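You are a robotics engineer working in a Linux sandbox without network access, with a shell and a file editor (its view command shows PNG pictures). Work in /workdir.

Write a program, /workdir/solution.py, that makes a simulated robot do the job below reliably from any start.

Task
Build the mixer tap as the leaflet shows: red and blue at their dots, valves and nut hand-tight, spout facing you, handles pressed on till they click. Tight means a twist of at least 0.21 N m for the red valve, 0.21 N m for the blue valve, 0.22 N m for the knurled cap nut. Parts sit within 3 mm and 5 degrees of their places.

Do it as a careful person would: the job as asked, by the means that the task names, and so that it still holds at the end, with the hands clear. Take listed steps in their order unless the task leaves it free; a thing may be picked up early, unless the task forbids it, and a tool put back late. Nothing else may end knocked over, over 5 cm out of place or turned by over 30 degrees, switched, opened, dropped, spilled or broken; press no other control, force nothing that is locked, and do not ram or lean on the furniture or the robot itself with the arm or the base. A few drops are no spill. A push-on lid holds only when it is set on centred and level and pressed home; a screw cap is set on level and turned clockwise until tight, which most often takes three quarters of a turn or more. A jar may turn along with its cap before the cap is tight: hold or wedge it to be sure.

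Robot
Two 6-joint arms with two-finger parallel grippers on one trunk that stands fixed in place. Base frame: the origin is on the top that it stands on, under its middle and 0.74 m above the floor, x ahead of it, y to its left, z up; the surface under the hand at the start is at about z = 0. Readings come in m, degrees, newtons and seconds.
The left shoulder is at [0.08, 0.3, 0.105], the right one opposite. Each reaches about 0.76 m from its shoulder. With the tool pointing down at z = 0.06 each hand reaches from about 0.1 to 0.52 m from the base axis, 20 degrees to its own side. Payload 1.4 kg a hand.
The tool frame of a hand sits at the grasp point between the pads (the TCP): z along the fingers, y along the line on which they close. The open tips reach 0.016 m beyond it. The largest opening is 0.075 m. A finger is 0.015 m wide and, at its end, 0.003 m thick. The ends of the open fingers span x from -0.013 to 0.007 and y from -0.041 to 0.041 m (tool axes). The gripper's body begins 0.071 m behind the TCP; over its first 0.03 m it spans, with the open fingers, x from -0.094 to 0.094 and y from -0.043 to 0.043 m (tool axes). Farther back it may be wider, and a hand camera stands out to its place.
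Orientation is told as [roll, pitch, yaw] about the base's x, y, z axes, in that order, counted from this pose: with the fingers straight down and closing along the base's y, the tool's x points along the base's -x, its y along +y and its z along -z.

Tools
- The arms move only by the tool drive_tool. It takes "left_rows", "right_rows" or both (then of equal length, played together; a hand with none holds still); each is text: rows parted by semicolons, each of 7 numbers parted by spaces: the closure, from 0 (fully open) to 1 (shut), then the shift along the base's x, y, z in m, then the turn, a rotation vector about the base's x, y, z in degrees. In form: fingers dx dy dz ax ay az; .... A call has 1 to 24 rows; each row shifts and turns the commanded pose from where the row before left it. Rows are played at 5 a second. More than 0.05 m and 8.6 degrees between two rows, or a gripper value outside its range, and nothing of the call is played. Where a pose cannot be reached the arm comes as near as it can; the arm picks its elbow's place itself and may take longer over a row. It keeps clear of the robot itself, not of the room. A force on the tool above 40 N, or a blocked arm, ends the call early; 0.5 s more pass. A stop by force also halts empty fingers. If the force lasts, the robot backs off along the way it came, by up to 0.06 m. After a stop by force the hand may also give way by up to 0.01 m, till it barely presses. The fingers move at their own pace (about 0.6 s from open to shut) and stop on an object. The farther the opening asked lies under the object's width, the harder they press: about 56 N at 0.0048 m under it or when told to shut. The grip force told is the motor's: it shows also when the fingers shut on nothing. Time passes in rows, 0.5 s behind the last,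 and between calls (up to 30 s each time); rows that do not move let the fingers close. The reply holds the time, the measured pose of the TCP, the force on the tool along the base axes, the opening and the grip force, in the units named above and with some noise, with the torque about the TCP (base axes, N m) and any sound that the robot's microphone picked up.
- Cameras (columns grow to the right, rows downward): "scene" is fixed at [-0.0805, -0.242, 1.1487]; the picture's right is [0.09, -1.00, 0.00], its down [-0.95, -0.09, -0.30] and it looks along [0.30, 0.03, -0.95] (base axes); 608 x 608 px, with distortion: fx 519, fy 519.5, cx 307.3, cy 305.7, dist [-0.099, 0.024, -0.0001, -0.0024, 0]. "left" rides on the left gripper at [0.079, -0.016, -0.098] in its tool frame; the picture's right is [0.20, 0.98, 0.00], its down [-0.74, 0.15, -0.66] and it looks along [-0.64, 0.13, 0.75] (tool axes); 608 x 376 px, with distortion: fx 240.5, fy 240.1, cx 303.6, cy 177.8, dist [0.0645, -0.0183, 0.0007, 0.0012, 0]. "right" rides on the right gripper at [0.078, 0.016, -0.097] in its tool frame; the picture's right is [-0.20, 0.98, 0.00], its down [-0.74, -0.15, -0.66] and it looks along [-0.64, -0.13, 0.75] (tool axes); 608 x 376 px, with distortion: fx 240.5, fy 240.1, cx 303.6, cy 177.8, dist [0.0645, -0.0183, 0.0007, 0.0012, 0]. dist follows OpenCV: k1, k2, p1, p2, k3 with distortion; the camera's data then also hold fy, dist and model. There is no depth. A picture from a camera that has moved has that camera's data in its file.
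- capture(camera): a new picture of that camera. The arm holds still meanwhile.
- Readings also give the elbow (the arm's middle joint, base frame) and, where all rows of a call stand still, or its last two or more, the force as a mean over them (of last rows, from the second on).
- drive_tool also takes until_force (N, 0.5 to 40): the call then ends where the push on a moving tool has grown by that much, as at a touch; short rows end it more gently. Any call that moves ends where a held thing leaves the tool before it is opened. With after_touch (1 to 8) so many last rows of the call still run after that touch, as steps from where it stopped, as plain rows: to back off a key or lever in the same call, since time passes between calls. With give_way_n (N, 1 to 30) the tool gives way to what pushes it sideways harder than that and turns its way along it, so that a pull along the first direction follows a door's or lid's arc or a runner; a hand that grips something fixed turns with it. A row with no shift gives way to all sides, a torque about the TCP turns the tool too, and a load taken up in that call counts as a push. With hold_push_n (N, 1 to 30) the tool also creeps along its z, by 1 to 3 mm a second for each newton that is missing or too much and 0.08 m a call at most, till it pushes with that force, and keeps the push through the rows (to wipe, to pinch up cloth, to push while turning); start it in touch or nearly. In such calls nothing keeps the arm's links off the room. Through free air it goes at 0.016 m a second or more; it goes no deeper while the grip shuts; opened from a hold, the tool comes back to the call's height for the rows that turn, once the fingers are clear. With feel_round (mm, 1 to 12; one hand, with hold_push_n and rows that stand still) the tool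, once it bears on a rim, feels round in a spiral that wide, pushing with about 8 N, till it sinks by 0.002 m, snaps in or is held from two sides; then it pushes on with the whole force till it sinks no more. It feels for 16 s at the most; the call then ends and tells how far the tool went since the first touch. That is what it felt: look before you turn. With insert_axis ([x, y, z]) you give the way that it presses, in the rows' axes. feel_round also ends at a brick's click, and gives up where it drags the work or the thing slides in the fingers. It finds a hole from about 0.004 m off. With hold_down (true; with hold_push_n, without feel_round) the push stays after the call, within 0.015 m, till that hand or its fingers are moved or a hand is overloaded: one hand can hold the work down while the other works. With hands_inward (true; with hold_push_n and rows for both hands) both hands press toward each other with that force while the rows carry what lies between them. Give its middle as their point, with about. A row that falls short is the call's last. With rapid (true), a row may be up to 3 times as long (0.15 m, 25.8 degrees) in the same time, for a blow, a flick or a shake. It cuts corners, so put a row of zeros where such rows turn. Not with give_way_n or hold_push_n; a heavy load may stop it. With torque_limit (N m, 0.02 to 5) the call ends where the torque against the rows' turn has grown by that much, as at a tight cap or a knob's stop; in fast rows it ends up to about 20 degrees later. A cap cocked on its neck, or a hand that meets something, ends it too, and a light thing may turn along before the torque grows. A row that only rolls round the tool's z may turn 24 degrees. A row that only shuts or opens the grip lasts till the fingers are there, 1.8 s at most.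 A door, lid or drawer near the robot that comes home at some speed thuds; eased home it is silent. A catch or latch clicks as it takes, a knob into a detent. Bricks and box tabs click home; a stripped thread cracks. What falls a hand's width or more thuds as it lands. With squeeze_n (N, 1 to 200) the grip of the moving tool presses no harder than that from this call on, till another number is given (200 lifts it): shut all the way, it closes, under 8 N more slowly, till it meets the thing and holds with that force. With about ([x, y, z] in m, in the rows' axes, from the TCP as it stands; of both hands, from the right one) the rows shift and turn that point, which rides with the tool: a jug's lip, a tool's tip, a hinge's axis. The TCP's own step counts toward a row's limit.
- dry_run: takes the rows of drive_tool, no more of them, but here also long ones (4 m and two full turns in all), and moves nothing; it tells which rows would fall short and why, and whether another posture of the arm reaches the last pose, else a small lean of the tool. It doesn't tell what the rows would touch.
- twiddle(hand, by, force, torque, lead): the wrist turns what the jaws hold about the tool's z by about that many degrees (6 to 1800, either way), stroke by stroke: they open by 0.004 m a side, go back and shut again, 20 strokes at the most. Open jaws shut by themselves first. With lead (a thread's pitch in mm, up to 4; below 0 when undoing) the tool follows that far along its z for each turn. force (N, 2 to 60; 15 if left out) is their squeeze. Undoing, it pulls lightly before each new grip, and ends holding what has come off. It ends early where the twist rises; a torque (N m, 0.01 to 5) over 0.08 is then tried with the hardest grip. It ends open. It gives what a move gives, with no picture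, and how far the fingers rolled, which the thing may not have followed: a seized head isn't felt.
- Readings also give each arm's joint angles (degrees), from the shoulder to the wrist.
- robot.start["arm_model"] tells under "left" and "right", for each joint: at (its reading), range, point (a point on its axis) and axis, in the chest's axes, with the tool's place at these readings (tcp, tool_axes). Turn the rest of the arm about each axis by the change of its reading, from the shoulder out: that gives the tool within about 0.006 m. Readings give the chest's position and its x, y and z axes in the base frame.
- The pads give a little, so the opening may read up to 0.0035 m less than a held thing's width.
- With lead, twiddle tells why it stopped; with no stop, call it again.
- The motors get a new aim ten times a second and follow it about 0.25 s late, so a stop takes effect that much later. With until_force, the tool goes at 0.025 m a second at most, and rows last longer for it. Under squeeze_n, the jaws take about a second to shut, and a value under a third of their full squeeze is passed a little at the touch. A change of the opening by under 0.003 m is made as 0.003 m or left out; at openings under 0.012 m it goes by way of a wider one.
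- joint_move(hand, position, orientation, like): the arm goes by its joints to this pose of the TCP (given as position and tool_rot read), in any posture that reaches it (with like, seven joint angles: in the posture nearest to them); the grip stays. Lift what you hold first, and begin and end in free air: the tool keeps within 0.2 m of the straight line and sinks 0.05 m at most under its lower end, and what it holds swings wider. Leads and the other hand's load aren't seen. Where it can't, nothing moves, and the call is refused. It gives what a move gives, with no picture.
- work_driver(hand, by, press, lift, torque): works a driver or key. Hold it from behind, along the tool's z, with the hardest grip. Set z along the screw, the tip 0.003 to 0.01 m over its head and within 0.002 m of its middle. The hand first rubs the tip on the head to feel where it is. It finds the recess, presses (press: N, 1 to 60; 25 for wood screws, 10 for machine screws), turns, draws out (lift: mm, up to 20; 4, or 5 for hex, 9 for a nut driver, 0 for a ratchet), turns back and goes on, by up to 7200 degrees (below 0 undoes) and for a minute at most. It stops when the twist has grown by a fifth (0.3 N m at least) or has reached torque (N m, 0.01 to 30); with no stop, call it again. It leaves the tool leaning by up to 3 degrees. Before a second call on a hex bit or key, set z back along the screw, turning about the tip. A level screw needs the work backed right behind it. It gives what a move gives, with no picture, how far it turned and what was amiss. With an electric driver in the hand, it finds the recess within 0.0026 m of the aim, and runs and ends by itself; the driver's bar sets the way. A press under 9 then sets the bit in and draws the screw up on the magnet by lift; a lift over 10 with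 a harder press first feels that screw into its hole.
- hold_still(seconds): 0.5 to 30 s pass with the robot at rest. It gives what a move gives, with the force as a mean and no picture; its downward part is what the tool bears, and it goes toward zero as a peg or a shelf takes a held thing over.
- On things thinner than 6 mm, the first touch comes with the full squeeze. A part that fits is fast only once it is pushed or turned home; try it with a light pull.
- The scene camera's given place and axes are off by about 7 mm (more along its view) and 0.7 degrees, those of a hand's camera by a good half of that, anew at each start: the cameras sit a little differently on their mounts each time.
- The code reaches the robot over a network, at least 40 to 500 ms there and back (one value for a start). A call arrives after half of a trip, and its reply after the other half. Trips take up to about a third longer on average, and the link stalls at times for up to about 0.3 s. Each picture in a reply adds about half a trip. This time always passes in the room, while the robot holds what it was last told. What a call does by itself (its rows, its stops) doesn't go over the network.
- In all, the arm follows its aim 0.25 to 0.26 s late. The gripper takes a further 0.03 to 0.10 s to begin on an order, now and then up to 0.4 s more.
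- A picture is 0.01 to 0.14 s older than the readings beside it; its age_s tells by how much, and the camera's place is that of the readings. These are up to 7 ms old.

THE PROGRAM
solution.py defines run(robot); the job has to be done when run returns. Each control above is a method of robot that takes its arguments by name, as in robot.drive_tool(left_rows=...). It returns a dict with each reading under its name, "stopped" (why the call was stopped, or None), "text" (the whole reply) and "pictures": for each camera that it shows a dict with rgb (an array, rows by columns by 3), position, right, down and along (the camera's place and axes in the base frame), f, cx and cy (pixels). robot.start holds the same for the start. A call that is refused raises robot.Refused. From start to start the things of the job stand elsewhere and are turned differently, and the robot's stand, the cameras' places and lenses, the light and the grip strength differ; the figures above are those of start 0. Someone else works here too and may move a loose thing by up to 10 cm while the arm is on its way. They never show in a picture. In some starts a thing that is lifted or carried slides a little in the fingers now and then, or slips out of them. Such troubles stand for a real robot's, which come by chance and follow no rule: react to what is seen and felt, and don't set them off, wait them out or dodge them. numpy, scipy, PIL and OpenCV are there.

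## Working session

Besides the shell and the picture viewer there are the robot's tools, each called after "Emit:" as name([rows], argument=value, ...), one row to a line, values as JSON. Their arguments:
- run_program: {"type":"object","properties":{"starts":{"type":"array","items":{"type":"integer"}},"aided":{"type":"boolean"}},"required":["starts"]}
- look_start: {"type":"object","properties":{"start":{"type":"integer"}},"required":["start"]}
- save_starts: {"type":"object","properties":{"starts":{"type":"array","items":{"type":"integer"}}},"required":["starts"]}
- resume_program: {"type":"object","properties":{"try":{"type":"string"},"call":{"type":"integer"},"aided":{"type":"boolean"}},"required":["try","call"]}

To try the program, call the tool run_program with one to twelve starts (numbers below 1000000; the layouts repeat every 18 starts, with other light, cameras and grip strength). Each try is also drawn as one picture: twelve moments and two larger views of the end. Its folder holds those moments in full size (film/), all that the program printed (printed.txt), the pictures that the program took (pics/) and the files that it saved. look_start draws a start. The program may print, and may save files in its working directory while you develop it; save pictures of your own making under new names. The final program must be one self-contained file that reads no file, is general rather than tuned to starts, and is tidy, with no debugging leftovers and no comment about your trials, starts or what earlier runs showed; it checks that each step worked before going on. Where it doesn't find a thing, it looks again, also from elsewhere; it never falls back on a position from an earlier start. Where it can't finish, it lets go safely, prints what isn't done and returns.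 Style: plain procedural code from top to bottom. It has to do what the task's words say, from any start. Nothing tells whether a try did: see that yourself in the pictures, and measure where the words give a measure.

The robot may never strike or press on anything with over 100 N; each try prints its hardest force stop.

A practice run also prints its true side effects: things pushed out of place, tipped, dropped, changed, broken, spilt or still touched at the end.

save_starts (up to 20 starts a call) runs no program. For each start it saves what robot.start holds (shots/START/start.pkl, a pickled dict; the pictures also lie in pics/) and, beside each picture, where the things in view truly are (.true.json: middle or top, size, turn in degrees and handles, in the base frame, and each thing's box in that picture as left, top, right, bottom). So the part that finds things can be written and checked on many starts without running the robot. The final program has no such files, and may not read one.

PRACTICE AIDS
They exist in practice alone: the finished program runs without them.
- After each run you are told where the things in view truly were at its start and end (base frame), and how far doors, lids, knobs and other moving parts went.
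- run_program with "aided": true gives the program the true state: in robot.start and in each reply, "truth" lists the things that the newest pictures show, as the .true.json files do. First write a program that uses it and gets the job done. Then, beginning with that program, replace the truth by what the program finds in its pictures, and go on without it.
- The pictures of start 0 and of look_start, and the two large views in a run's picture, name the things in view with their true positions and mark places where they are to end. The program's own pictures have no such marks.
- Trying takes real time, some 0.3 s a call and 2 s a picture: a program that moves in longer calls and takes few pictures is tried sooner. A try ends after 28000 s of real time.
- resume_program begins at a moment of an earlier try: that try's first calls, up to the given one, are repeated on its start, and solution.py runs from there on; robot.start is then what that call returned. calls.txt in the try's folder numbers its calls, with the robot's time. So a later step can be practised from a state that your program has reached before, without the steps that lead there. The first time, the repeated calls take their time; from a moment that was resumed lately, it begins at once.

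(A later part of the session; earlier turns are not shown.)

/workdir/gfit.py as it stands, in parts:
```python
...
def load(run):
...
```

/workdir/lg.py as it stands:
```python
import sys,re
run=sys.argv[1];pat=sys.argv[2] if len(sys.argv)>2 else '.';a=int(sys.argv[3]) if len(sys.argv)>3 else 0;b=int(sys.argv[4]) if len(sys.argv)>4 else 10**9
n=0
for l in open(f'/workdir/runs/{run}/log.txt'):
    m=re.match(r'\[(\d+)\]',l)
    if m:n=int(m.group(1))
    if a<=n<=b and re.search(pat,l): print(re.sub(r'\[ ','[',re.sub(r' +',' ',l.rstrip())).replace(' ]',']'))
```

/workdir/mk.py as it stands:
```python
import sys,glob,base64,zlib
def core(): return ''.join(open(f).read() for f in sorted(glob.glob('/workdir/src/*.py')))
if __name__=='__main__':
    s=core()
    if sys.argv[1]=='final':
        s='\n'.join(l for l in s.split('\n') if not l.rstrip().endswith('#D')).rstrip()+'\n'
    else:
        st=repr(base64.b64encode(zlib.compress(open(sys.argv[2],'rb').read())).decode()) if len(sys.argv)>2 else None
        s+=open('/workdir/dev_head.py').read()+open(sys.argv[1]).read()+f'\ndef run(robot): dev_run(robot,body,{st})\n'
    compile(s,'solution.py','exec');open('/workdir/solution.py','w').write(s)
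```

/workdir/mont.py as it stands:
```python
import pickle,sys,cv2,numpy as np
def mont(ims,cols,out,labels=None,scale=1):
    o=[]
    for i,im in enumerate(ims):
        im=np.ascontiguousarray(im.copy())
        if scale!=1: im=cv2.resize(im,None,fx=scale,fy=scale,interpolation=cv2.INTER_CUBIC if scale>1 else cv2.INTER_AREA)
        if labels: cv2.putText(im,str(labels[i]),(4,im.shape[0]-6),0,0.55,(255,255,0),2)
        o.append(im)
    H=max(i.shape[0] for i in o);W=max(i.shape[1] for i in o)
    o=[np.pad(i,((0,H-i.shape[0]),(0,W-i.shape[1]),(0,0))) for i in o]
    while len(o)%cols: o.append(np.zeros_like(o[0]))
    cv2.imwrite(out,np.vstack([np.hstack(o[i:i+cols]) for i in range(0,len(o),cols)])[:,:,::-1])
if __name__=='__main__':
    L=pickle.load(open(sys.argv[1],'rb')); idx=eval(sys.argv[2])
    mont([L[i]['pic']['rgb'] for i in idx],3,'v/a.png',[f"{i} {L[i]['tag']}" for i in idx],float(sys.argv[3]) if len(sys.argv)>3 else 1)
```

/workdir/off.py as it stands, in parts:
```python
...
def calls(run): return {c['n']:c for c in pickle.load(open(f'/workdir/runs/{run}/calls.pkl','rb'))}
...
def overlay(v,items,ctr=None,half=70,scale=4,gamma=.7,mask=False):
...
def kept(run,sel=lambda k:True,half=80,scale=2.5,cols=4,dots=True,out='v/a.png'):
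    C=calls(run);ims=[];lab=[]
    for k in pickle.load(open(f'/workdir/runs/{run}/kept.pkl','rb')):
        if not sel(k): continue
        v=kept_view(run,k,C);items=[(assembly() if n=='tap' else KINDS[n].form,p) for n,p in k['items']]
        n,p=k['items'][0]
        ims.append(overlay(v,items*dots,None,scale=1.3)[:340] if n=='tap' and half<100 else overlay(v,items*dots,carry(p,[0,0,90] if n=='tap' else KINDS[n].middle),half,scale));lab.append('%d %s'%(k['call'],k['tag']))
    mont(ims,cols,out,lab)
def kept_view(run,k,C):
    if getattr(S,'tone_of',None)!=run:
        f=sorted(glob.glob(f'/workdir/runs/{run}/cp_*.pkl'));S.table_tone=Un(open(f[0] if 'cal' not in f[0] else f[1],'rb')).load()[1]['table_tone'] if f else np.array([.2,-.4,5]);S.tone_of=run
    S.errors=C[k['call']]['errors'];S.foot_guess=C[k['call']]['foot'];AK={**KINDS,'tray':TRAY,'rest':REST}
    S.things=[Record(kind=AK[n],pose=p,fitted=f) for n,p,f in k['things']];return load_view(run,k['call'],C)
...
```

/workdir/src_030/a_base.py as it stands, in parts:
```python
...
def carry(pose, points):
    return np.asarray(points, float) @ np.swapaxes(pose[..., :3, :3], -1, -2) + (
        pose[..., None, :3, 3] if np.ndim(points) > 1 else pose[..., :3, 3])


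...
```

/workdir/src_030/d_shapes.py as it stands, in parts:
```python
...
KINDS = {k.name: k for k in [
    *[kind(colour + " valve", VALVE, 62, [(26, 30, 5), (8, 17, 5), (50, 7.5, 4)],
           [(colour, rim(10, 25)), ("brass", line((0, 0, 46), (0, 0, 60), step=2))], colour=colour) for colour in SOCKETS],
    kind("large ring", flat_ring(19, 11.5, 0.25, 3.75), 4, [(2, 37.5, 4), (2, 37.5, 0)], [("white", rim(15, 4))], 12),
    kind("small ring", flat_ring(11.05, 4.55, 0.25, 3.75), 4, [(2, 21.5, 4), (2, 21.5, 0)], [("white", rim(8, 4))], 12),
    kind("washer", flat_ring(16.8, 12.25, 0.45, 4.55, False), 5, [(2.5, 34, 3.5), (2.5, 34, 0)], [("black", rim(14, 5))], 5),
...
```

Emit:
run_program(starts=[40,41,42,44,45,46,47,48,49,54], aided=true)

```text
start 40: the program ran to its end; ended at 1427 s after 1091 calls; force stops 0; side effects: none; picture: runs/030_start40/film.png
truly, at the start (base frame, m): black sealing washer middle [0.26, 0.122, 0.021], turned -91.0 degrees; valve shroud middle [0.176, -0.354, 0.023], turned 92.0 degrees; small white ring middle [0.395, 0.119, 0.02], turned -91.0 degrees; large white ring middle [0.46, 0.117, 0.02], turned -91.0 degrees; black sealing washer middle [0.259, 0.058, 0.021], turned -91.0 degrees; valve shroud middle [0.258, -0.364, 0.023], turned -134.0 degrees; small white ring middle [0.394, 0.055, 0.02], turned -91.0 degrees; large white ring middle [0.459, 0.053, 0.02], turned -91.0 degrees; swivel spout middle [0.458, -0.244, 0.045], turned -178.0 degrees; red valve middle [0.327, 0.12, 0.041], turned -91.0 degrees; red-capped handle middle [0.273, -0.222, 0.014], turned 36.0 degrees; blue valve middle [0.431, -0.025, 0.016], turned -160.0 degrees; blue-capped handle middle [0.348, -0.344, 0.014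], turned 144.0 degrees; knurled cap nut middle [0.255, -0.135, 0.011], turned 129.0 degrees; clear juice cup middle [0.368, 0.285, 0.026], turned -90.0 degrees; crank middle [0.478, 0.329, 0.039], turned -90.0 degrees
truly, at the end (base frame, m): valve shroud middle [0.348, -0.226, 0.086], turned 172.0 degrees; small white ring middle [0.348, -0.226, 0.112], turned -132.0 degrees; large white ring middle [0.349, -0.15, 0.116], turned -120.0 degrees; valve shroud middle [0.348, -0.074, 0.086], turned -103.0 degrees; small white ring middle [0.348, -0.074, 0.112], turned -105.0 degrees; large white ring middle [0.348, -0.15, 0.065], turned -117.0 degrees; swivel spout middle [0.294, -0.149, 0.103], turned -91.0 degrees; red-capped handle middle [0.348, -0.074, 0.128], turned 1.0 degrees; blue-capped handle middle [0.348, -0.226, 0.128], turned -178.0 degrees; knurled cap nut middle [0.348, -0.15, 0.129], turned 63.0 degrees; clear juice cup middle [0.368, 0.285, 0.026], turned -90.0 degrees; juicer stand middle [0.348, 0.475, 0.058], turned -90.0 degrees; brown auger middle [0.253, 0.29, 0.048], turned -90.0 degrees; crank middle [0.478, 0.329, 0.039], turned -90.0 degrees; white thrust washer middle [0.478, 0.44, 0.02], turned -90.0 degrees; blue draining board middle [0.478, 0.4, 0.014], turned -90.0 degrees
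Trouble: the spout slipped out of the fingers
all done
calls 1091 real 1540 cpu 163

start 41: the program ran to its end; ended at 1489 s after 1014 calls; force stops 0; side effects: none; picture: runs/030_start41/film.png
truly, at the start (base frame, m): black sealing washer middle [0.258, 0.022, 0.021], turned -90.0 degrees; valve shroud middle [0.278, -0.28, 0.023], turned -153.0 degrees; small white ring middle [0.393, 0.022, 0.02], turned -90.0 degrees; large white ring middle [0.458, 0.022, 0.02], turned -90.0 degrees; black sealing washer middle [0.258, -0.042, 0.021], turned -90.0 degrees; valve shroud middle [0.189, -0.559, 0.023], turned -125.0 degrees; small white ring middle [0.393, -0.042, 0.02], turned -90.0 degrees; large white ring middle [0.458, -0.042, 0.02], turned -90.0 degrees; swivel spout middle [0.464, -0.339, 0.045], turned -171.0 degrees; red valve middle [0.313, 0.07, 0.016], turned 91.0 degrees; red-capped handle middle [0.261, -0.403, 0.014], turned 79.0 degrees; blue valve middle [0.362, -0.097, 0.016], turned -20.0 degrees; blue-capped handle middle [0.268, -0.483, 0.014], turned 106.0 degrees; knurled cap nut middle [0.113, -0.495, 0.011], turned -124.0 degrees; juicer stand middle [0.348, 0.375, 0.058], turned -90.0 degrees; white thrust washer middle [0.478, 0.34, 0.02], turned -90.0 degrees
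truly, at the end (base frame, m): valve shroud middle [0.348, -0.175, 0.086], turned -67.0 degrees; small white ring middle [0.348, -0.326, 0.112], turned -139.0 degrees; large white ring middle [0.348, -0.25, 0.116], turned -112.0 degrees; valve shroud middle [0.349, -0.326, 0.086], turned -38.0 degrees; small white ring middle [0.348, -0.174, 0.112], turned -110.0 degrees; large white ring middle [0.348, -0.25, 0.065], turned -111.0 degrees; swivel spout middle [0.293, -0.25, 0.103], turned -91.0 degrees; red-capped handle middle [0.348, -0.174, 0.128], turned 94.0 degrees; blue-capped handle middle [0.348, -0.326, 0.128], turned 180.0 degrees; knurled cap nut middle [0.348, -0.25, 0.129], turned -119.0 degrees; juicer stand middle [0.348, 0.375, 0.058], turned -90.0 degrees; white thrust washer middle [0.478, 0.34, 0.02], turned -90.0 degrees; orange sealing ring middle [0.478, 0.415, 0.02], turned -90.0 degrees; blue draining board middle [0.478, 0.3, 0.014], turned -90.0 degrees; crank middle [0.478, 0.229, 0.039], turned -90.0 degrees; clear juice cup middle [0.368, 0.185, 0.026], turned -90.0 degrees
Trouble: the shroud is no longer where it was
all done
calls 1014 real 1490 cpu 106

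start 42: the program ran to its end; ended at 1250 s after 986 calls; force stops 0; side effects: none; picture: runs/030_start42/film.png
truly, at the start (base frame, m): black sealing washer middle [0.258, 0.022, 0.021], turned -90.0 degrees; valve shroud middle [0.222, -0.406, 0.023], turned -24.0 degrees; small white ring middle [0.393, 0.022, 0.02], turned -90.0 degrees; large white ring middle [0.458, 0.022, 0.02], turned -90.0 degrees; black sealing washer middle [0.258, -0.042, 0.021], turned -90.0 degrees; valve shroud middle [0.237, -0.184, 0.023], turned 123.0 degrees; small white ring middle [0.393, -0.042, 0.02], turned -90.0 degrees; large white ring middle [0.458, -0.042, 0.02], turned -90.0 degrees; swivel spout middle [0.48, -0.305, 0.045], turned -177.0 degrees; red valve middle [0.322, -0.099, 0.016], turned -34.0 degrees; red-capped handle middle [0.34, -0.445, 0.014], turned -132.0 degrees; blue valve middle [0.429, -0.119, 0.016], turned 150.0 degrees; blue-capped handle middle [0.152, -0.514, 0.014], turned -52.0 degrees; knurled cap nut middle [0.151, -0.365, 0.011], turned -101.0 degrees; juicer stand middle [0.348, 0.375, 0.058], turned -90.0 degrees; white thrust washer middle [0.478, 0.34, 0.02], turned -90.0 degrees
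truly, at the end (base frame, m): valve shroud middle [0.348, -0.326, 0.086], turned -44.0 degrees; small white ring middle [0.348, -0.326, 0.112], turned -139.0 degrees; large white ring middle [0.349, -0.25, 0.116], turned -127.0 degrees; valve shroud middle [0.349, -0.174, 0.086], turned 144.0 degrees; small white ring middle [0.348, -0.174, 0.112], turned -111.0 degrees; large white ring middle [0.348, -0.25, 0.065], turned -124.0 degrees; swivel spout middle [0.293, -0.249, 0.103], turned -92.0 degrees; red-capped handle middle [0.348, -0.174, 0.128], turned -89.0 degrees; blue-capped handle middle [0.348, -0.326, 0.128], turned 2.0 degrees; knurled cap nut middle [0.348, -0.25, 0.129], turned 105.0 degrees; juicer stand middle [0.348, 0.375, 0.058], turned -90.0 degrees; white thrust washer middle [0.478, 0.34, 0.02], turned -90.0 degrees; orange sealing ring middle [0.478, 0.415, 0.02], turned -90.0 degrees; blue draining board middle [0.478, 0.3, 0.014], turned -90.0 degrees; crank middle [0.478, 0.229, 0.039], turned -90.0 degrees; steel strainer middle [0.238, 0.535, 0.031], turned -90.0 degrees
Trouble: the fingers did not get round the large ring
all done
calls 986 real 1376 cpu 99

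start 44: the program ran to its end; ended at 1356 s after 925 calls; force stops 0; side effects: none; picture: runs/030_start44/film.png
truly, at the start (base frame, m): black sealing washer middle [0.258, 0.122, 0.021], turned -90.0 degrees; valve shroud middle [0.187, -0.341, 0.023], turned -73.0 degrees; small white ring middle [0.393, 0.122, 0.02], turned -90.0 degrees; large white ring middle [0.458, 0.122, 0.02], turned -90.0 degrees; black sealing washer middle [0.258, 0.058, 0.021], turned -90.0 degrees; valve shroud middle [0.441, -0.382, 0.023], turned 28.0 degrees; small white ring middle [0.393, 0.058, 0.02], turned -90.0 degrees; large white ring middle [0.458, 0.058, 0.02], turned -90.0 degrees; swivel spout middle [0.448, -0.215, 0.045], turned 174.0 degrees; red valve middle [0.325, 0.122, 0.041], turned -90.0 degrees; red-capped handle middle [0.289, -0.343, 0.014], turned 24.0 degrees; blue valve middle [0.365, -0.004, 0.016], turned 2.0 degrees; blue-capped handle middle [0.288, -0.448, 0.014], turned 27.0 degrees; knurled cap nut middle [0.237, -0.259, 0.011], turned -135.0 degrees; clear juice cup middle [0.368, 0.285, 0.026], turned -90.0 degrees; crank middle [0.478, 0.329, 0.039], turned -90.0 degrees
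truly, at the end (base frame, m): valve shroud middle [0.348, -0.226, 0.086], turned -91.0 degrees; small white ring middle [0.347, -0.226, 0.112], turned -133.0 degrees; large white ring middle [0.349, -0.15, 0.116], turned -117.0 degrees; valve shroud middle [0.347, -0.074, 0.086], turned 80.0 degrees; small white ring middle [0.348, -0.074, 0.112], turned -102.0 degrees; large white ring middle [0.348, -0.15, 0.065], turned -102.0 degrees; swivel spout middle [0.293, -0.148, 0.103], turned -92.0 degrees; red-capped handle middle [0.348, -0.074, 0.128], turned 1.0 degrees; blue-capped handle middle [0.348, -0.226, 0.128], turned 92.0 degrees; knurled cap nut middle [0.348, -0.15, 0.129], turned -129.0 degrees; juicer stand middle [0.348, 0.475, 0.058], turned -90.0 degrees; clear juice cup middle [0.368, 0.285, 0.026], turned -90.0 degrees; brown auger middle [0.253, 0.29, 0.048], turned -90.0 degrees; crank middle [0.478, 0.329, 0.039], turned -90.0 degrees; white thrust washer middle [0.478, 0.44, 0.02], turned -90.0 degrees; blue draining board middle [0.478, 0.4, 0.014], turned -90.0 degrees
all done
calls 925 real 1402 cpu 97

start 45: the program ran to its end; ended at 1461 s after 968 calls; force stops 0; side effects: none; picture: runs/030_start45/film.png
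truly, at the start (base frame, m): black sealing washer middle [0.214, 0.164, 0.021], turned -88.0 degrees; valve shroud middle [0.176, -0.259, 0.023], turned 141.0 degrees; small white ring middle [0.349, 0.168, 0.02], turned -88.0 degrees; large white ring middle [0.413, 0.17, 0.02], turned -88.0 degrees; black sealing washer middle [0.216, 0.1, 0.021], turned -88.0 degrees; valve shroud middle [0.426, -0.314, 0.023], turned 57.0 degrees; small white ring middle [0.35, 0.104, 0.02], turned -88.0 degrees; large white ring middle [0.415, 0.106, 0.02], turned -88.0 degrees; swivel spout middle [0.418, -0.123, 0.045], turned 177.0 degrees; red valve middle [0.3, 0.12, 0.025], turned 87.0 degrees; red-capped handle middle [0.348, -0.303, 0.014], turned 106.0 degrees; blue valve middle [0.331, 0.059, 0.016], turned -123.0 degrees; blue-capped handle middle [0.251, -0.379, 0.014], turned -167.0 degrees; knurled cap nut middle [0.205, -0.132, 0.011], turned -93.0 degrees; crank middle [0.428, 0.379, 0.039], turned -90.0 degrees; green pusher middle [0.428, 0.245, 0.016], turned -90.0 degrees
truly, at the end (base frame, m): valve shroud middle [0.299, -0.176, 0.086], turned -48.0 degrees; small white ring middle [0.298, -0.176, 0.112], turned -109.0 degrees; large white ring middle [0.298, -0.1, 0.117], turned -119.0 degrees; valve shroud middle [0.298, -0.024, 0.086], turned 107.0 degrees; small white ring middle [0.298, -0.025, 0.112], turned -90.0 degrees; large white ring middle [0.298, -0.1, 0.065], turned -100.0 degrees; swivel spout middle [0.243, -0.101, 0.102], turned -89.0 degrees; red valve middle [0.298, -0.024, 0.101], turned 159.0 degrees; red-capped handle middle [0.348, -0.303, 0.014], turned 106.0 degrees; blue valve middle [0.298, -0.176, 0.101], turned -114.0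 degrees; blue-capped handle middle [0.251, -0.379, 0.014], turned -167.0 degrees; knurled cap nut middle [0.246, -0.064, 0.017], turned -101.0 degrees; pip sieve middle [0.203, 0.248, 0.009], turned -90.0 degrees; grey parts board middle [0.312, 0.135, 0.011], turned -88.0 degrees; green pulp cup middle [0.318, 0.248, 0.026], turned -90.0 degrees; brown auger middle [0.203, 0.34, 0.048], turned -90.0 degrees
Trouble: the nut slipped out of the fingers
Trouble: the fingers did not get round the red valve
Trouble: the fingers did not get round the large ring
Trouble: the fingers did not shut on the nut as they should
Trouble: the fingers did not shut on the nut as they should
Trouble: the fingers did not shut on the nut as they should
Trouble: the nut is no longer where it was
Trouble: the fingers did not shut on the nut as they should
Trouble: the fingers did not shut on the nut as they should
Trouble: the nut can't be taken where it is
Trouble: the nut is no longer where it was
Trouble: the nut is no longer where it was
Trouble: the nut is no longer where it was
Traceback (most recent call last):
  File "solution.py", line 2180, in dev_run
    try: body(spy)
         ~~~~^^^^^
  File "solution.py", line 2211, in body
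    persist(fit_part,job);S.done+=1;checkpoint('s%d'%S.done)
    ~~~~~~~^^^^^^^^^^^^^^
  File "solution.py", line 2101, in persist
    raise Failed("it went wrong too often")
<run_path>.Failed: it went wrong too often

calls 968 real 1450 cpu 143

start 46: the program ran to its end; ended at 1510 s after 1035 calls; force stops 0; side effects: none; picture: runs/030_start46/film.png
truly, at the start (base frame, m): black sealing washer middle [0.258, 0.122, 0.021], turned -90.0 degrees; valve shroud middle [0.338, -0.402, 0.023], turned 112.0 degrees; small white ring middle [0.393, 0.122, 0.02], turned -90.0 degrees; large white ring middle [0.458, 0.122, 0.02], turned -90.0 degrees; black sealing washer middle [0.258, 0.058, 0.021], turned -90.0 degrees; valve shroud middle [0.6, -0.45, 0.023], turned 4.0 degrees; small white ring middle [0.393, 0.058, 0.02], turned -90.0 degrees; large white ring middle [0.458, 0.058, 0.02], turned -90.0 degrees; swivel spout middle [0.451, -0.2, 0.045], turned 174.0 degrees; red valve middle [0.325, 0.122, 0.041], turned -90.0 degrees; red-capped handle middle [0.241, -0.209, 0.014], turned -99.0 degrees; blue valve middle [0.416, -0.017, 0.016], turned -116.0 degrees; blue-capped handle middle [0.436, -0.407, 0.014], turned -138.0 degrees; clear juice cup middle [0.368, 0.285, 0.026], turned -90.0 degrees; crank middle [0.478, 0.329, 0.039], turned -90.0 degrees; green pulp cup middle [0.368, 0.198, 0.026], turned -90.0 degrees
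truly, at the end (base frame, m): valve shroud middle [0.348, -0.074, 0.086], turned 168.0 degrees; small white ring middle [0.348, -0.227, 0.112], turned -154.0 degrees; large white ring middle [0.349, -0.15, 0.116], turned -94.0 degrees; valve shroud middle [0.349, -0.226, 0.086], turned 15.0 degrees; small white ring middle [0.348, -0.074, 0.112], turned -104.0 degrees; large white ring middle [0.348, -0.15, 0.065], turned -80.0 degrees; swivel spout middle [0.293, -0.149, 0.103], turned -91.0 degrees; red-capped handle middle [0.348, -0.074, 0.128], turned -178.0 degrees; blue-capped handle middle [0.348, -0.226, 0.128], turned -88.0 degrees; knurled cap nut middle [0.348, -0.15, 0.129], turned 80.0 degrees; juicer stand middle [0.348, 0.475, 0.058], turned -90.0 degrees; clear juice cup middle [0.368, 0.285, 0.026], turned -90.0 degrees; brown auger middle [0.253, 0.29, 0.048], turned -90.0 degrees; crank middle [0.478, 0.329, 0.039], turned -90.0 degrees; white thrust washer middle [0.478, 0.44, 0.02], turned -90.0 degrees; blue draining board middle [0.478, 0.4, 0.014], turned -90.0 degrees
Trouble: the blue valve is no longer where it was
Trouble: the fingers did not get round the red valve
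Trouble: the fingers did not get round the large ring
Trouble: the fingers did not get round the large ring
Trouble: the nut slipped out of the fingers
all done
calls 1035 real 1560 cpu 140

start 47: the program ran to its end; ended at 2561 s after 1533 calls; force stops 0; side effects: none; picture: runs/030_start47/film.png
truly, at the start (base frame, m): black sealing washer middle [0.258, 0.172, 0.021], turned -90.0 degrees; valve shroud middle [0.488, -0.227, 0.023], turned 12.0 degrees; small white ring middle [0.393, 0.172, 0.02], turned -90.0 degrees; large white ring middle [0.458, 0.172, 0.02], turned -90.0 degrees; black sealing washer middle [0.258, 0.108, 0.021], turned -90.0 degrees; valve shroud middle [0.229, -0.153, 0.023], turned 99.0 degrees; small white ring middle [0.393, 0.108, 0.02], turned -90.0 degrees; large white ring middle [0.458, 0.108, 0.02], turned -90.0 degrees; swivel spout middle [0.459, -0.065, 0.045], turned -166.0 degrees; red valve middle [0.354, 0.176, 0.025], turned 46.0 degrees; red-capped handle middle [0.331, -0.324, 0.014], turned -51.0 degrees; blue valve middle [0.345, 0.058, 0.015], turned 64.0 degrees; blue-capped handle middle [0.236, -0.331, 0.014], turned 176.0 degrees; knurled cap nut middle [0.115, -0.131, 0.011], turned -57.0 degrees; clear juice cup middle [0.368, 0.335, 0.026], turned -90.0 degrees; green pulp cup middle [0.368, 0.248, 0.026], turned -90.0 degrees
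truly, at the end (base frame, m): valve shroud middle [0.347, -0.024, 0.086], turned 39.0 degrees; small white ring middle [0.35, -0.18, 0.128], turned -163.0 degrees; large white ring middle [0.458, 0.172, 0.02], turned -90.0 degrees; valve shroud middle [0.347, -0.176, 0.086], turned 79.0 degrees; small white ring middle [0.348, -0.024, 0.112], turned -101.0 degrees; large white ring middle [0.458, 0.108, 0.02], turned -90.0 degrees; swivel spout middle [0.459, -0.065, 0.045], turned -166.0 degrees; red valve middle [0.348, -0.024, 0.101], turned -167.0 degrees; red-capped handle middle [0.331, -0.324, 0.014], turned -51.0 degrees; blue valve middle [0.348, -0.176, 0.101], turned -169.0 degrees; blue-capped handle middle [0.236, -0.331, 0.014], turned 176.0 degrees; knurled cap nut middle [0.115, -0.131, 0.011], turned -57.0 degrees; clear juice cup middle [0.368, 0.335, 0.026], turned -90.0 degrees; brown auger middle [0.253, 0.34, 0.048], turned -90.0 degrees; crank middle [0.478, 0.379, 0.039], turned -90.0 degrees; grey spout rest middle [0.457, -0.056, 0.023], turned -76.0 degrees
Trouble: the washer does not sit in its place
Trouble: the small ring slid in the fingers
Trouble: there is no place to put the small ring down
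Trouble: the small ring was not found
Trouble: the small ring does not sit in its place
Trouble: the small ring was not found
Trouble: the small ring does not sit in its place
Trouble: the small ring was not found
Trouble: the small ring does not sit in its place
Trouble: the small ring was not found
Trouble: the small ring does not sit in its place
Traceback (most recent call last):
  File "solution.py", line 2180, in dev_run
    try: body(spy)
         ~~~~^^^^^
  File "solution.py", line 2211, in body
    persist(fit_part,job);S.done+=1;checkpoint('s%d'%S.done)
    ~~~~~~~^^^^^^^^^^^^^^
  File "solution.py", line 2101, in persist
    raise Failed("it went wrong too often")
<run_path>.Failed: it went wrong too often

calls 1533 real 2262 cpu 234

start 48: the program ran to its end; ended at 1296 s after 973 calls; force stops 0; side effects: none; picture: runs/030_start48/film.png
truly, at the start (base frame, m): black sealing washer middle [0.208, 0.172, 0.021], turned -90.0 degrees; valve shroud middle [0.178, 0.004, 0.023], turned -151.0 degrees; small white ring middle [0.343, 0.172, 0.02], turned -90.0 degrees; large white ring middle [0.408, 0.172, 0.02], turned -90.0 degrees; black sealing washer middle [0.208, 0.108, 0.021], turned -90.0 degrees; valve shroud middle [0.373, -0.285, 0.023], turned 164.0 degrees; small white ring middle [0.343, 0.108, 0.02], turned -90.0 degrees; large white ring middle [0.408, 0.108, 0.02], turned -90.0 degrees; swivel spout middle [0.409, -0.111, 0.045], turned -176.0 degrees; red valve middle [0.275, 0.172, 0.041], turned -90.0 degrees; red-capped handle middle [0.16, -0.141, 0.014], turned 6.0 degrees; blue valve middle [0.353, 0.049, 0.016], turned -172.0 degrees; blue-capped handle middle [0.293, -0.338, 0.014], turned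 -126.0 degrees; knurled cap nut middle [0.173, -0.321, 0.011], turned 120.0 degrees; crank middle [0.428, 0.379, 0.039], turned -90.0 degrees; green pusher middle [0.428, 0.245, 0.016], turned -90.0 degrees
truly, at the end (base frame, m): valve shroud middle [0.299, -0.176, 0.086], turned 169.0 degrees; small white ring middle [0.298, -0.176, 0.112], turned -125.0 degrees; large white ring middle [0.299, -0.1, 0.116], turned -102.0 degrees; valve shroud middle [0.298, -0.025, 0.086], turned -146.0 degrees; small white ring middle [0.298, -0.024, 0.112], turned -81.0 degrees; large white ring middle [0.298, -0.1, 0.065], turned -81.0 degrees; swivel spout middle [0.243, -0.1, 0.103], turned -91.0 degrees; red-capped handle middle [0.298, -0.024, 0.128], turned -91.0 degrees; blue-capped handle middle [0.298, -0.176, 0.128], turned -87.0 degrees; knurled cap nut middle [0.298, -0.1, 0.129], turned -173.0 degrees; crank middle [0.428, 0.379, 0.039], turned -90.0 degrees; clear juice cup middle [0.318, 0.335, 0.026], turned -90.0 degrees; green pulp cup middle [0.318, 0.248, 0.026], turned -90.0 degrees; brown auger middle [0.203, 0.34, 0.048], turned -90.0 degrees; blue draining board middle [0.428, 0.45, 0.014], turned -90.0 degrees; white thrust washer middle [0.428, 0.49, 0.02], turned -90.0 degrees
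Trouble: the fingers did not get round the large ring
all done
calls 973 real 1424 cpu 105

start 49: the program ran to its end; ended at 1446 s after 904 calls; force stops 0; side effects: none; picture: runs/030_start49/film.png
truly, at the start (base frame, m): black sealing washer middle [0.258, 0.022, 0.021], turned -90.0 degrees; valve shroud middle [0.247, -0.206, 0.023], turned -130.0 degrees; small white ring middle [0.393, 0.022, 0.02], turned -90.0 degrees; large white ring middle [0.458, 0.022, 0.02], turned -90.0 degrees; black sealing washer middle [0.258, -0.042, 0.021], turned -90.0 degrees; valve shroud middle [0.145, -0.5, 0.023], turned -85.0 degrees; small white ring middle [0.393, -0.042, 0.02], turned -90.0 degrees; large white ring middle [0.458, -0.042, 0.02], turned -90.0 degrees; swivel spout middle [0.442, -0.255, 0.045], turned 176.0 degrees; red valve middle [0.325, 0.022, 0.041], turned -90.0 degrees; red-capped handle middle [0.478, -0.488, 0.014], turned 13.0 degrees; blue valve middle [0.354, -0.094, 0.017], turned 158.0 degrees; blue-capped handle middle [0.372, -0.535, 0.014], turned -9.0 degrees; knurled cap nut middle [0.35, -0.469, 0.011], turned -175.0 degrees; juicer stand middle [0.348, 0.375, 0.058], turned -90.0 degrees; white thrust washer middle [0.478, 0.34, 0.02], turned -90.0 degrees
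truly, at the end (base frame, m): valve shroud middle [0.348, -0.327, 0.086], turned 179.0 degrees; small white ring middle [0.348, -0.326, 0.112], turned -135.0 degrees; large white ring middle [0.349, -0.25, 0.116], turned -120.0 degrees; valve shroud middle [0.348, -0.174, 0.086], turned -15.0 degrees; small white ring middle [0.348, -0.173, 0.112], turned -97.0 degrees; large white ring middle [0.348, -0.25, 0.065], turned -111.0 degrees; swivel spout middle [0.293, -0.249, 0.103], turned -91.0 degrees; red-capped handle middle [0.348, -0.174, 0.128], turned 1.0 degrees; blue-capped handle middle [0.348, -0.326, 0.128], turned 94.0 degrees; knurled cap nut middle [0.348, -0.25, 0.129], turned -152.0 degrees; juicer stand middle [0.348, 0.375, 0.058], turned -90.0 degrees; white thrust washer middle [0.478, 0.34, 0.02], turned -90.0 degrees; orange sealing ring middle [0.478, 0.415, 0.02], turned -90.0 degrees; blue draining board middle [0.478, 0.3, 0.014], turned -90.0 degrees; crank middle [0.478, 0.229, 0.039], turned -90.0 degrees; clear juice cup middle [0.368, 0.185, 0.026], turned -90.0 degrees
all done
calls 904 real 1507 cpu 102

start 54: the program ran to its end; ended at 1782 s after 1010 calls; force stops 0; side effects: none; picture: runs/030_start54/film.png
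truly, at the start (base frame, m): black sealing washer middle [0.177, -0.08, 0.021], turned -90.0 degrees; valve shroud middle [0.466, -0.595, 0.023], turned -164.0 degrees; small white ring middle [0.312, -0.079, 0.02], turned -90.0 degrees; large white ring middle [0.377, -0.079, 0.02], turned -90.0 degrees; black sealing washer middle [0.177, -0.144, 0.021], turned -90.0 degrees; valve shroud middle [0.074, -0.463, 0.023], turned -50.0 degrees; small white ring middle [0.312, -0.143, 0.02], turned -90.0 degrees; large white ring middle [0.377, -0.143, 0.02], turned -90.0 degrees; swivel spout middle [0.473, -0.322, 0.045], turned -170.0 degrees; red valve middle [0.323, -0.198, 0.016], turned 157.0 degrees; red-capped handle middle [0.351, -0.595, 0.014], turned -111.0 degrees; blue valve middle [0.256, -0.206, 0.016], turned -8.0 degrees; blue-capped handle middle [0.215, -0.669, 0.014], turned 140.0 degrees; knurled cap nut middle [0.258, -0.518, 0.011], turned 77.0 degrees; juicer stand middle [0.348, 0.275, 0.058], turned -90.0 degrees; orange sealing ring middle [0.478, 0.315, 0.02], turned -90.0 degrees
truly, at the end (base frame, m): valve shroud middle [0.348, -0.274, 0.086], turned -123.0 degrees; small white ring middle [0.348, -0.274, 0.112], turned -128.0 degrees; large white ring middle [0.348, -0.35, 0.116], turned -142.0 degrees; valve shroud middle [0.348, -0.426, 0.086], turned 81.0 degrees; small white ring middle [0.348, -0.426, 0.112], turned -134.0 degrees; large white ring middle [0.348, -0.35, 0.065], turned -128.0 degrees; swivel spout middle [0.293, -0.35, 0.103], turned -91.0 degrees; red-capped handle middle [0.348, -0.274, 0.128], turned -91.0 degrees; blue-capped handle middle [0.348, -0.426, 0.128], turned -177.0 degrees; knurled cap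 nut middle [0.348, -0.35, 0.129], turned 100.0 degrees; juicer stand middle [0.348, 0.275, 0.058], turned -90.0 degrees; steel strainer middle [0.238, 0.435, 0.031], turned -90.0 degrees; orange sealing ring middle [0.478, 0.315, 0.02], turned -90.0 degrees; green wiper cage middle [0.248, 0.54, 0.026], turned -90.0 degrees; white thrust washer middle [0.478, 0.24, 0.02], turned -90.0 degrees; blue draining board middle [0.478, 0.2, 0.014], turned -90.0 degrees
Trouble: the blue handle is no longer where it was
all done
calls 1010 real 1732 cpu 116
```

```bash
cd /workdir; export OMP_NUM_THREADS=1; python lg.py 030_start45 'STEP|TROUB|take|stopped stopped.*left|gripped|found|candidate|inspect|prepare nut' 0 2000 | cut -c1-175 | awk '/STEP 11/{f=1} f||/TROUB|left the/' | head -90
```

```text
[113] stopped stopped in row 6 (right hand): the held thing left the tool; the commanded pose is now the measured one []
[113] TROUBLE the nut slipped out of the fingers
[164] TROUBLE the fingers did not get round the red valve
[696] TROUBLE the fingers did not get round the large ring
[735] === STEP 11 nut
[736] take nut lean 25 cost 3.32 (10, 35, 5.5) 5.5 [64.7 42.79 67.82 43.63 88.38 -5.95]
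[739] inspect nut 0.25 0.25 0.29 1.0 [0.11 -0.01 -0. -4.95 -4.6 -0.78]
[742] inspect nut 0.2 0.2 0.23 1.0 [0.05 0. 0.01 -0.67 -1. -1.62]
[747] gripped 27.0 51.8 [1.52 -0.35 9.71]
[748] TROUBLE the fingers did not shut on the nut as they should
[751] take nut lean 25 cost 5.4 (10, 35, 5.5) 5.5 [66.42 41.3 70.83 42.77 97.48 13.81]
[754] inspect nut 0.27 0.27 0.32 1.0 [0.08 -0.06 -0.12 -5.43 -0.38 -0.01]
[756] inspect nut 0.25 0.25 0.25 1.0 [0.1 -0.14 -0.33 -1.76 -1.48 -1.32]
[762] gripped 24.6 51.8 [1.84 -0.65 11.22]
[763] TROUBLE the fingers did not shut on the nut as they should
[766] take nut lean 15 cost 8.63 (10, 35, 5.5) 5.5 [66.22 52.98 48.58 65.05 99.64 34.4]
[769] inspect nut 0.24 0.24 0.24 1.0 [-0.04 0.06 0.17 6.8 5.26 0.68]
[771] inspect nut 0.2 0.2 0.19 1.0 [-0.01 -0.01 -0.03 -1.23 3.09 -0.06]
[776] gripped 27.7 51.7 [1.51 -0.54 9.86]
[777] TROUBLE the fingers did not shut on the nut as they should
[779] take nut lean 35 cost 7.72 (10, 35, 5.5) 5.5 [70.56 37.59 79.75 33.56 112.86 34.2]
[782] inspect nut 0.15 0.15 0.19 1.0 [0. 0.01 0.06 8.47 5.55 0.45]
[782] TROUBLE the nut is no longer where it was
[817] found nut 0.44 [-0.02 -0.01 -0.01 -18.1 263.89 10.]
[818] take nut lean 25 cost 3.58 (10, 35, 5.5) 5.5 [63.43 44.42 64.75 47.35 79.66 -25.55]
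[821] inspect nut 0.28 0.28 0.3 1.0 [0.1 0.06 0. -2.19 -5.03 -1.06]
[824] inspect nut 0.22 0.22 0.25 1.0 [0.03 0.04 0.04 -1.41 -1.13 -1.75]
[830] gripped 28.9 52.1 [0.26 1.26 10.66]
[831] TROUBLE the fingers did not shut on the nut as they should
[833] take nut lean 25 cost 7.01 (10, 35, 5.5) 5.5 [62.31 46.15 61.88 53.67 72.13 -46.09]
[836] inspect nut 0.27 0.27 0.27 1.0 [-0.01 0.05 0.11 2.54 1.03 -0.15]
[838] inspect nut 0.24 0.24 0.26 1.0 [-0.05 0.06 0.19 -0.58 -1.34 -1.37]
[844] gripped 27.3 51.9 [1.31 -0.54 11.75]
[845] TROUBLE the fingers did not shut on the nut as they should
[847] TROUBLE the nut can't be taken where it is
[882] found nut 0.42 [0.01 -0.02 0. -20.17 263.79 10.]
[883] take nut lean 30 cost 4.88 (10, 35, 5.5) 5.5 [70.1 47.58 59.25 56.23 116.49 55.16]
[887] inspect nut 0.15 0.15 0.17 0.87 [0.01 0.04 0. 6.13 4.63 1.97]
[887] TROUBLE the nut is no longer where it was
[922] found nut 0.41 [-0.01 -0.01 0. -20.62 263.33 10.]
[923] take nut lean 45 cost 5.8 (10, 35, 5.5) 5.5 [64.32 27.47 101.75 5.08 86.66 -4.96]
[926] inspect nut 0.1 0.23 0.35 1.0 [-0.02 0.04 0. 3.94 2.12 0.35]
[926] TROUBLE the nut is no longer where it was
[961] found nut 0.37 [0.02 -0.01 0. -88.76 261.23 10.]
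[962] take nut lean 20 cost 2.8 (10, 35, 5.5) 5.5 [72.64 40.85 69.91 48.35 91.53 1.28]
[965] inspect nut 0.25 0.25 0.31 1.0 [0.07 -0.01 0. 2.39 0.74 -0.4]
[968] inspect nut 0.13 0.16 0.3 1.0 [0.02 -0.02 -0.02 1.13 2.25 1.17]
[968] TROUBLE the nut is no longer where it was
```

```bash
cd /workdir && export OMP_NUM_THREADS=1; python lg.py 030_start47 '.' 0 2000 | cut -c1-175 | awk '/STEP 7/{f=1} f' | grep -v "slab\| tap \|settle" | head -90
```

```text
[589] === STEP 7 small ring
[590] take small ring lean 35 cost 7.29 (2, 21.5, 4) 5.5 [54.24 49.76 58.34 38.33 90.83 4.34]
[593] inspect small ring 0.91 0.91 1.0 0.91 [0.02 0.02 0. 1.13 -0.43 -0.42]
[595] inspect small ring 0.19 0.75 0.91 0.94 [-0.02 0.01 0.01 0.07 0.65 0.]
[601] gripped 20.9 12.4 [4.24 -0.08 11.83]
[603] hold small ring 0.44 0.54 0 [-0.14 -1.98 0.35 -2.65 -0.01 0.16] 20.9
[605] hold small ring 0.32 0.45 0 [0. -0.86 -0. -1.66 -0. -0.27] 20.3
[605] HELD est-true [-1.53 0.19 0.83] along ray -1.6 tilt 1.8 true 21
[608] hold small ring 0.3 0.41 0 [-0.06 0.15 0.16 -0.73 -0.04 0.08] 20.3
[608] HELD est-true [-0.08 0.14 0.9] along ray -0.4 tilt 0.6 true 21
[610] peck 0.0 0.0 [0.49 -0.12 1.94]
[611] lower 3.0 2.61 [1.1, -0.2, 2.0]
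[612] lower 6.0 4.74 [0.2, 0.4, 0.5]
[613] lower 9.0 6.35 [0.3, 0.0, 0.4]
[614] lower 12.0 6.47 [0.5, -0.5, 2.4]
[614] pecked [-0.15 0.08 -4.56] inside -6
[616] hold small ring 0.27 0.53 0 [-0.06 0.69 0.17 0.72 0.01 0.15] 19.7
[616] HELD est-true [-0.86 0.13 -0.34] along ray -0.6 tilt 0.5 true 26
[620] peck 2.5 0.5 [1.26 1.02 2.71]
[621] lower 3.0 1.25 [2.2, 0.3, 1.8]
[622] lower 6.0 2.17 [0.9, 0.0, 1.1]
[623] stopped stopped in row 1 (right hand): the held thing left the tool; the commanded pose is now the measured one []
[623] lower 9.0 6.22 [-0.2, 0.6, -3.1]
[623] TROUBLE the small ring slid in the fingers
[626] TROUBLE there is no place to put the small ring down
[848] TROUBLE the small ring was not found
[849] fitted small ring 0.0 0.0 0.0 [0. -0. -3.] tilt 0.0 yaw 180.0
[849] TRUE [2. -80. 128.] est-true [-2. 4. -19.5] tilt 79 yaw -163.0
[851] fitted small ring 0.05 0.43 0.42 [-0.02 -0.83 -1.94] tilt 1.18 yaw -180.0
[851] TRUE [2. -80. 128.] est-true [-2.07 3.18 -18.44] tilt 79 yaw -163.0
[853] fitted small ring 0.18 0.5 1.0 [1.05 1.22 22.09] tilt 3.37 yaw 180.0
[853] TRUE [2. -80. 128.] est-true [-1.01 5.12 5.58] tilt 79 yaw -163.0
[853] TROUBLE the small ring does not sit in its place
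[1078] TROUBLE the small ring was not found
[1079] fitted small ring 0.06 0.53 0.25 [-0.13 -0.93 11.93] tilt 0.62 yaw -180.0
[1079] TRUE [2. -80. 128.] est-true [-2.13 3.04 -4.57] tilt 79 yaw -163.0
[1081] fitted small ring 0.07 0.46 0.75 [1.05 0.93 2.01] tilt 1.11 yaw -180.0
[1081] TRUE [2. -80. 128.] est-true [-0.94 4.89 -14.49] tilt 79 yaw -163.0
[1083] fitted small ring 0.18 0.6 0.92 [-0.94 0.98 18.98] tilt 1.04 yaw -180.0
[1083] TRUE [2. -80. 128.] est-true [-2.92 5.01 2.48] tilt 79 yaw -163.0
[1083] TROUBLE the small ring does not sit in its place
[1303] TROUBLE the small ring was not found
[1304] fitted small ring 0.0 0.0 0.0 [-0. 0. -3.] tilt 0.0 yaw 180.0
[1304] TRUE [2. -80. 128.] est-true [-2. 4. -19.5] tilt 79 yaw -163.0
[1306] fitted small ring 0.04 0.47 0.42 [1.02 0.76 -2.12] tilt 1.32 yaw 180.0
[1306] TRUE [2. -80. 128.] est-true [-0.97 4.72 -18.63] tilt 79 yaw -163.0
[1308] fitted small ring 0.17 0.51 1.0 [1.05 1.03 22.3] tilt 3.72 yaw 179.99
[1308] TRUE [2. -80. 128.] est-true [-0.91 4.91 5.8] tilt 79 yaw -163.0
[1308] TROUBLE the small ring does not sit in its place
[1528] TROUBLE the small ring was not found
[1529] fitted small ring 0.16 0.5 0.31 [-1.12 -0.93 -2.77] tilt 1.2 yaw -179.99
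[1529] TRUE [2. -80. 128.] est-true [-3.09 3.04 -19.27] tilt 79 yaw -163.0
[1531] fitted small ring 0.06 0.41 0.4 [1. -1.19 -2.17] tilt 1.27 yaw -180.0
[1531] TRUE [2. -80. 128.] est-true [-0.97 2.79 -18.67] tilt 79 yaw -163.0
[1533] fitted small ring 0.2 0.52 1.0 [1.24 0.34 21.87] tilt 2.95 yaw -180.0
[1533] TRUE [2. -80. 128.] est-true [-0.75 4.23 5.37] tilt 79 yaw -163.0
[1533] TROUBLE the small ring does not sit in its place
[1533] Traceback (most recent call last):
 File "solution.py", line 2180, in dev_run
 try: body(spy)
 ~~~~^^^^^
 File "solution.py", line 2211, in body
 persist(fit_part,job);S.done+=1;checkpoint('s%d'%S.done)
 ~~~~~~~^^^^^^^^^^^^^^
 File "solution.py", line 2101, in persist
 raise Failed("it went wrong too often")
<run_path>.Failed: it went wrong too often
```

```bash
cd /workdir && export OMP_NUM_THREADS=1; python lg.py 030_start45 '.' 85 165 | cut -c1-175 | grep -v "settle\|lower" | head -50; python lg.py 030_start47 '.' 520 590 | cut -c1-175 | grep "take\|hold\|HELD\|gripped\|inspect\|STEP" | head -30
python - <<'E'
exec(open('off.py').read())
ims=[];lab=[]
run='030_start47';C=calls(run);K=pickle.load(open(f'runs/{run}/kept.pkl','rb'))
for k in K:
    if k['call'] in (595,603,605,616,851,853) and k['tag']!='tap':
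        v=kept_view(run,k,C);n,p=k['items'][0]
        ims.append(overlay(v,[(KINDS[n].form,p)]*(k['call']<700),carry(p,KINDS[n].middle),45,3.6));lab.append('47 %d'%k['call'])
run='030_start45';C=calls(run);K=pickle.load(open(f'runs/{run}/kept.pkl','rb'))
for k in K:
    if k['call'] in (739,821) and k['tag']!='tap':
        v=kept_view(run,k,C);n,p=k['items'][0]
        ims.append(overlay(v,[(KINDS[n].form,p)],carry(p,KINDS[n].middle),81,2));lab.append('45 %d'%k['call'])
mont(ims,4,'v/a.png',lab)
E
```

```text
[85] prepare large ring 7.52
[86] prepare small ring 4.71
[87] prepare small ring 5.55
[88] prepare washer 1.7
[89] prepare washer 2.74
[90] prepare spout 2.37
[91] prepare red handle 2.18
[92] prepare blue handle 2.05
[93] prepare shroud 1.59
[94] dry run right hand would fall short: row 15 (row 15: the arm would meet the robot's body; short by 0.008 m and 0.0 degrees; no clear posture reaches the last
[95] dry run right hand would fall short: row 15 (row 15: the arm would meet the robot's body; short by 0.004 m and 0.0 degrees; no clear posture reaches the last
[96] dry run right hand would fall short: row 13, 14, 15 (row 13: the arm would meet the robot's body; short by 0.02 m and 2.0 degrees; no clear posture reaches th
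[97] dry run right hand would fall short: row 14, 15 (row 14: the arm would meet the robot's body; short by 0.025 m and 0.0 degrees; no clear posture reaches the l
[98] dry run right hand would fall short: row 14, 15 (row 14: the arm would meet the robot's body; short by 0.021 m and 0.0 degrees; no clear posture reaches the l
[99] prepare shroud 5.0
[99] prepare nut inf
[101] take nut lean 0 cost 5.34 (10, 35, 5.5) 5.5 [56.44 2.7 126.39 50.66 90.68 -34.99]
[105] inspect nut 0.52 0.52 0.82 1.0 [-0.04 -0.06 0.01 0.48 0.15 -0.23]
[107] inspect nut 0.6 0.6 0.85 1.0 [-0.16 0.12 -0.2 0.71 0.27 -0.69]
[110] gripped 34.8 52.5 [0.41 -0.3 9.83]
[112] hold nut 0.62 0.79 0 [0.01 1.68 -0.01 -0.6 -0.31 -0.84] 34.8
[113] stopped stopped in row 6 (right hand): the held thing left the tool; the commanded pose is now the measured one []
[113] TROUBLE the nut slipped out of the fingers
[148] slab (8, 215) 0.85 [0. 0. 2. 198. -108. 0.]
[148] slab (135, 62.5) 0.72 [0. 0. 2. 18. 236. 0.]
[148] slab (100, 35) 0.79 [0. 0. 86. 120. -14. 0.]
[148] found nut 0.39 [-0.01 -0.01 0. -17.66 263.43 10.]
[149] prepare red valve 9.62
[154] take red valve lean -65 cost 11.49 (26, 30, 5) 5.5 [64.31 44.89 61.8 62.19 114.78 64.53]
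[157] inspect red valve 0.63 0.63 0.89 0.95 [0.12 1.95 0.44 -0.13 0.03 -0.21]
[159] inspect red valve 0.64 0.64 0.9 0.96 [0.01 0.2 -0.19 1.48 -1.05 0.52]
[164] TROUBLE the fingers did not get round the red valve
[521] === STEP 5 shroud
[522] take shroud lean 20 cost 1.72 (30, 44, 9) 5.5 [38.72 -15.46 138.56 39.19 87.81 -0.46]
[525] inspect shroud 0.47 0.47 0.56 1.0 [0.03 0.32 -0.14 2.44 1.26 -2.33]
[527] inspect shroud 0.56 0.56 0.66 1.0 [0.11 0.37 -0.34 0.38 0.21 0.02]
[530] gripped 42.9 57.7 [1.5 0.1 5.32]
[532] hold shroud 0.54 0.65 0 [0.04 -0.12 -0.06 -1.05 0.1 -0.39] 42.9
[534] hold shroud 0.53 0.62 0 [0.19 -1.18 -0.29 -0.45 -0.25 1.26] 42.9
[534] HELD est-true [3.86 0.81 -1.09] along ray 3.9 tilt 1.6 true 1
[538] hold shroud 0.59 0.77 0 [-0.01 0.22 0.02 0.19 -0. 0.21] 42.9
[538] HELD est-true [3.75 0.74 -2.57] along ray 4.6 tilt 0.4 true 0
[555] hold shroud 0.54 0.74 0 [0.14 -0.64 -0.22 -0.2 -0.25 0.85] 42.9
[555] HELD est-true [4.75 0.95 -2.85] along ray 5.6 tilt 1.9 true 1
[558] === STEP 6 small ring
[560] take small ring lean 25 cost 4.37 (2, 21.5, 4) 5.5 [49.66 46.72 60.65 49.07 88.12 0.48]
[563] inspect small ring 0.93 0.93 1.0 0.92 [-0.02 0.03 0. 1.79 -0.34 -0.53]
[566] inspect small ring 0.22 0.86 1.0 0.52 [-0. 0. 0. 1.09 -0.53 -0.04]
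[570] gripped 21.5 8.2 [1.72 -0.01 11.16]
[572] hold small ring 0.66 0.84 0 [0.02 1.55 -0.03 0.77 0.06 0.04] 21.5
[574] hold small ring 0.63 0.87 0 [0.02 -0.8 -0.04 0.02 0.04 0.35] 21.5
[574] HELD est-true [1.06 0.62 0.19] along ray 1.0 tilt 1.1 true 1
[577] hold small ring 0.71 0.89 0 [0.06 0.12 -0.1 -0.01 -0.03 0.45] 21.5
[577] HELD est-true [1.2 0.9 -0.52] along ray 1.6 tilt 0.4 true 0
[586] hold small ring 0.59 0.9 0 [0.05 -0.64 -0.09 0.19 -0.01 0.01] 21.5
[586] HELD est-true [0.49 0.34 -0.79] along ray 0.9 tilt 0.5 true 1
[589] === STEP 7 small ring
[590] take small ring lean 35 cost 7.29 (2, 21.5, 4) 5.5 [54.24 49.76 58.34 38.33 90.83 4.34]
```

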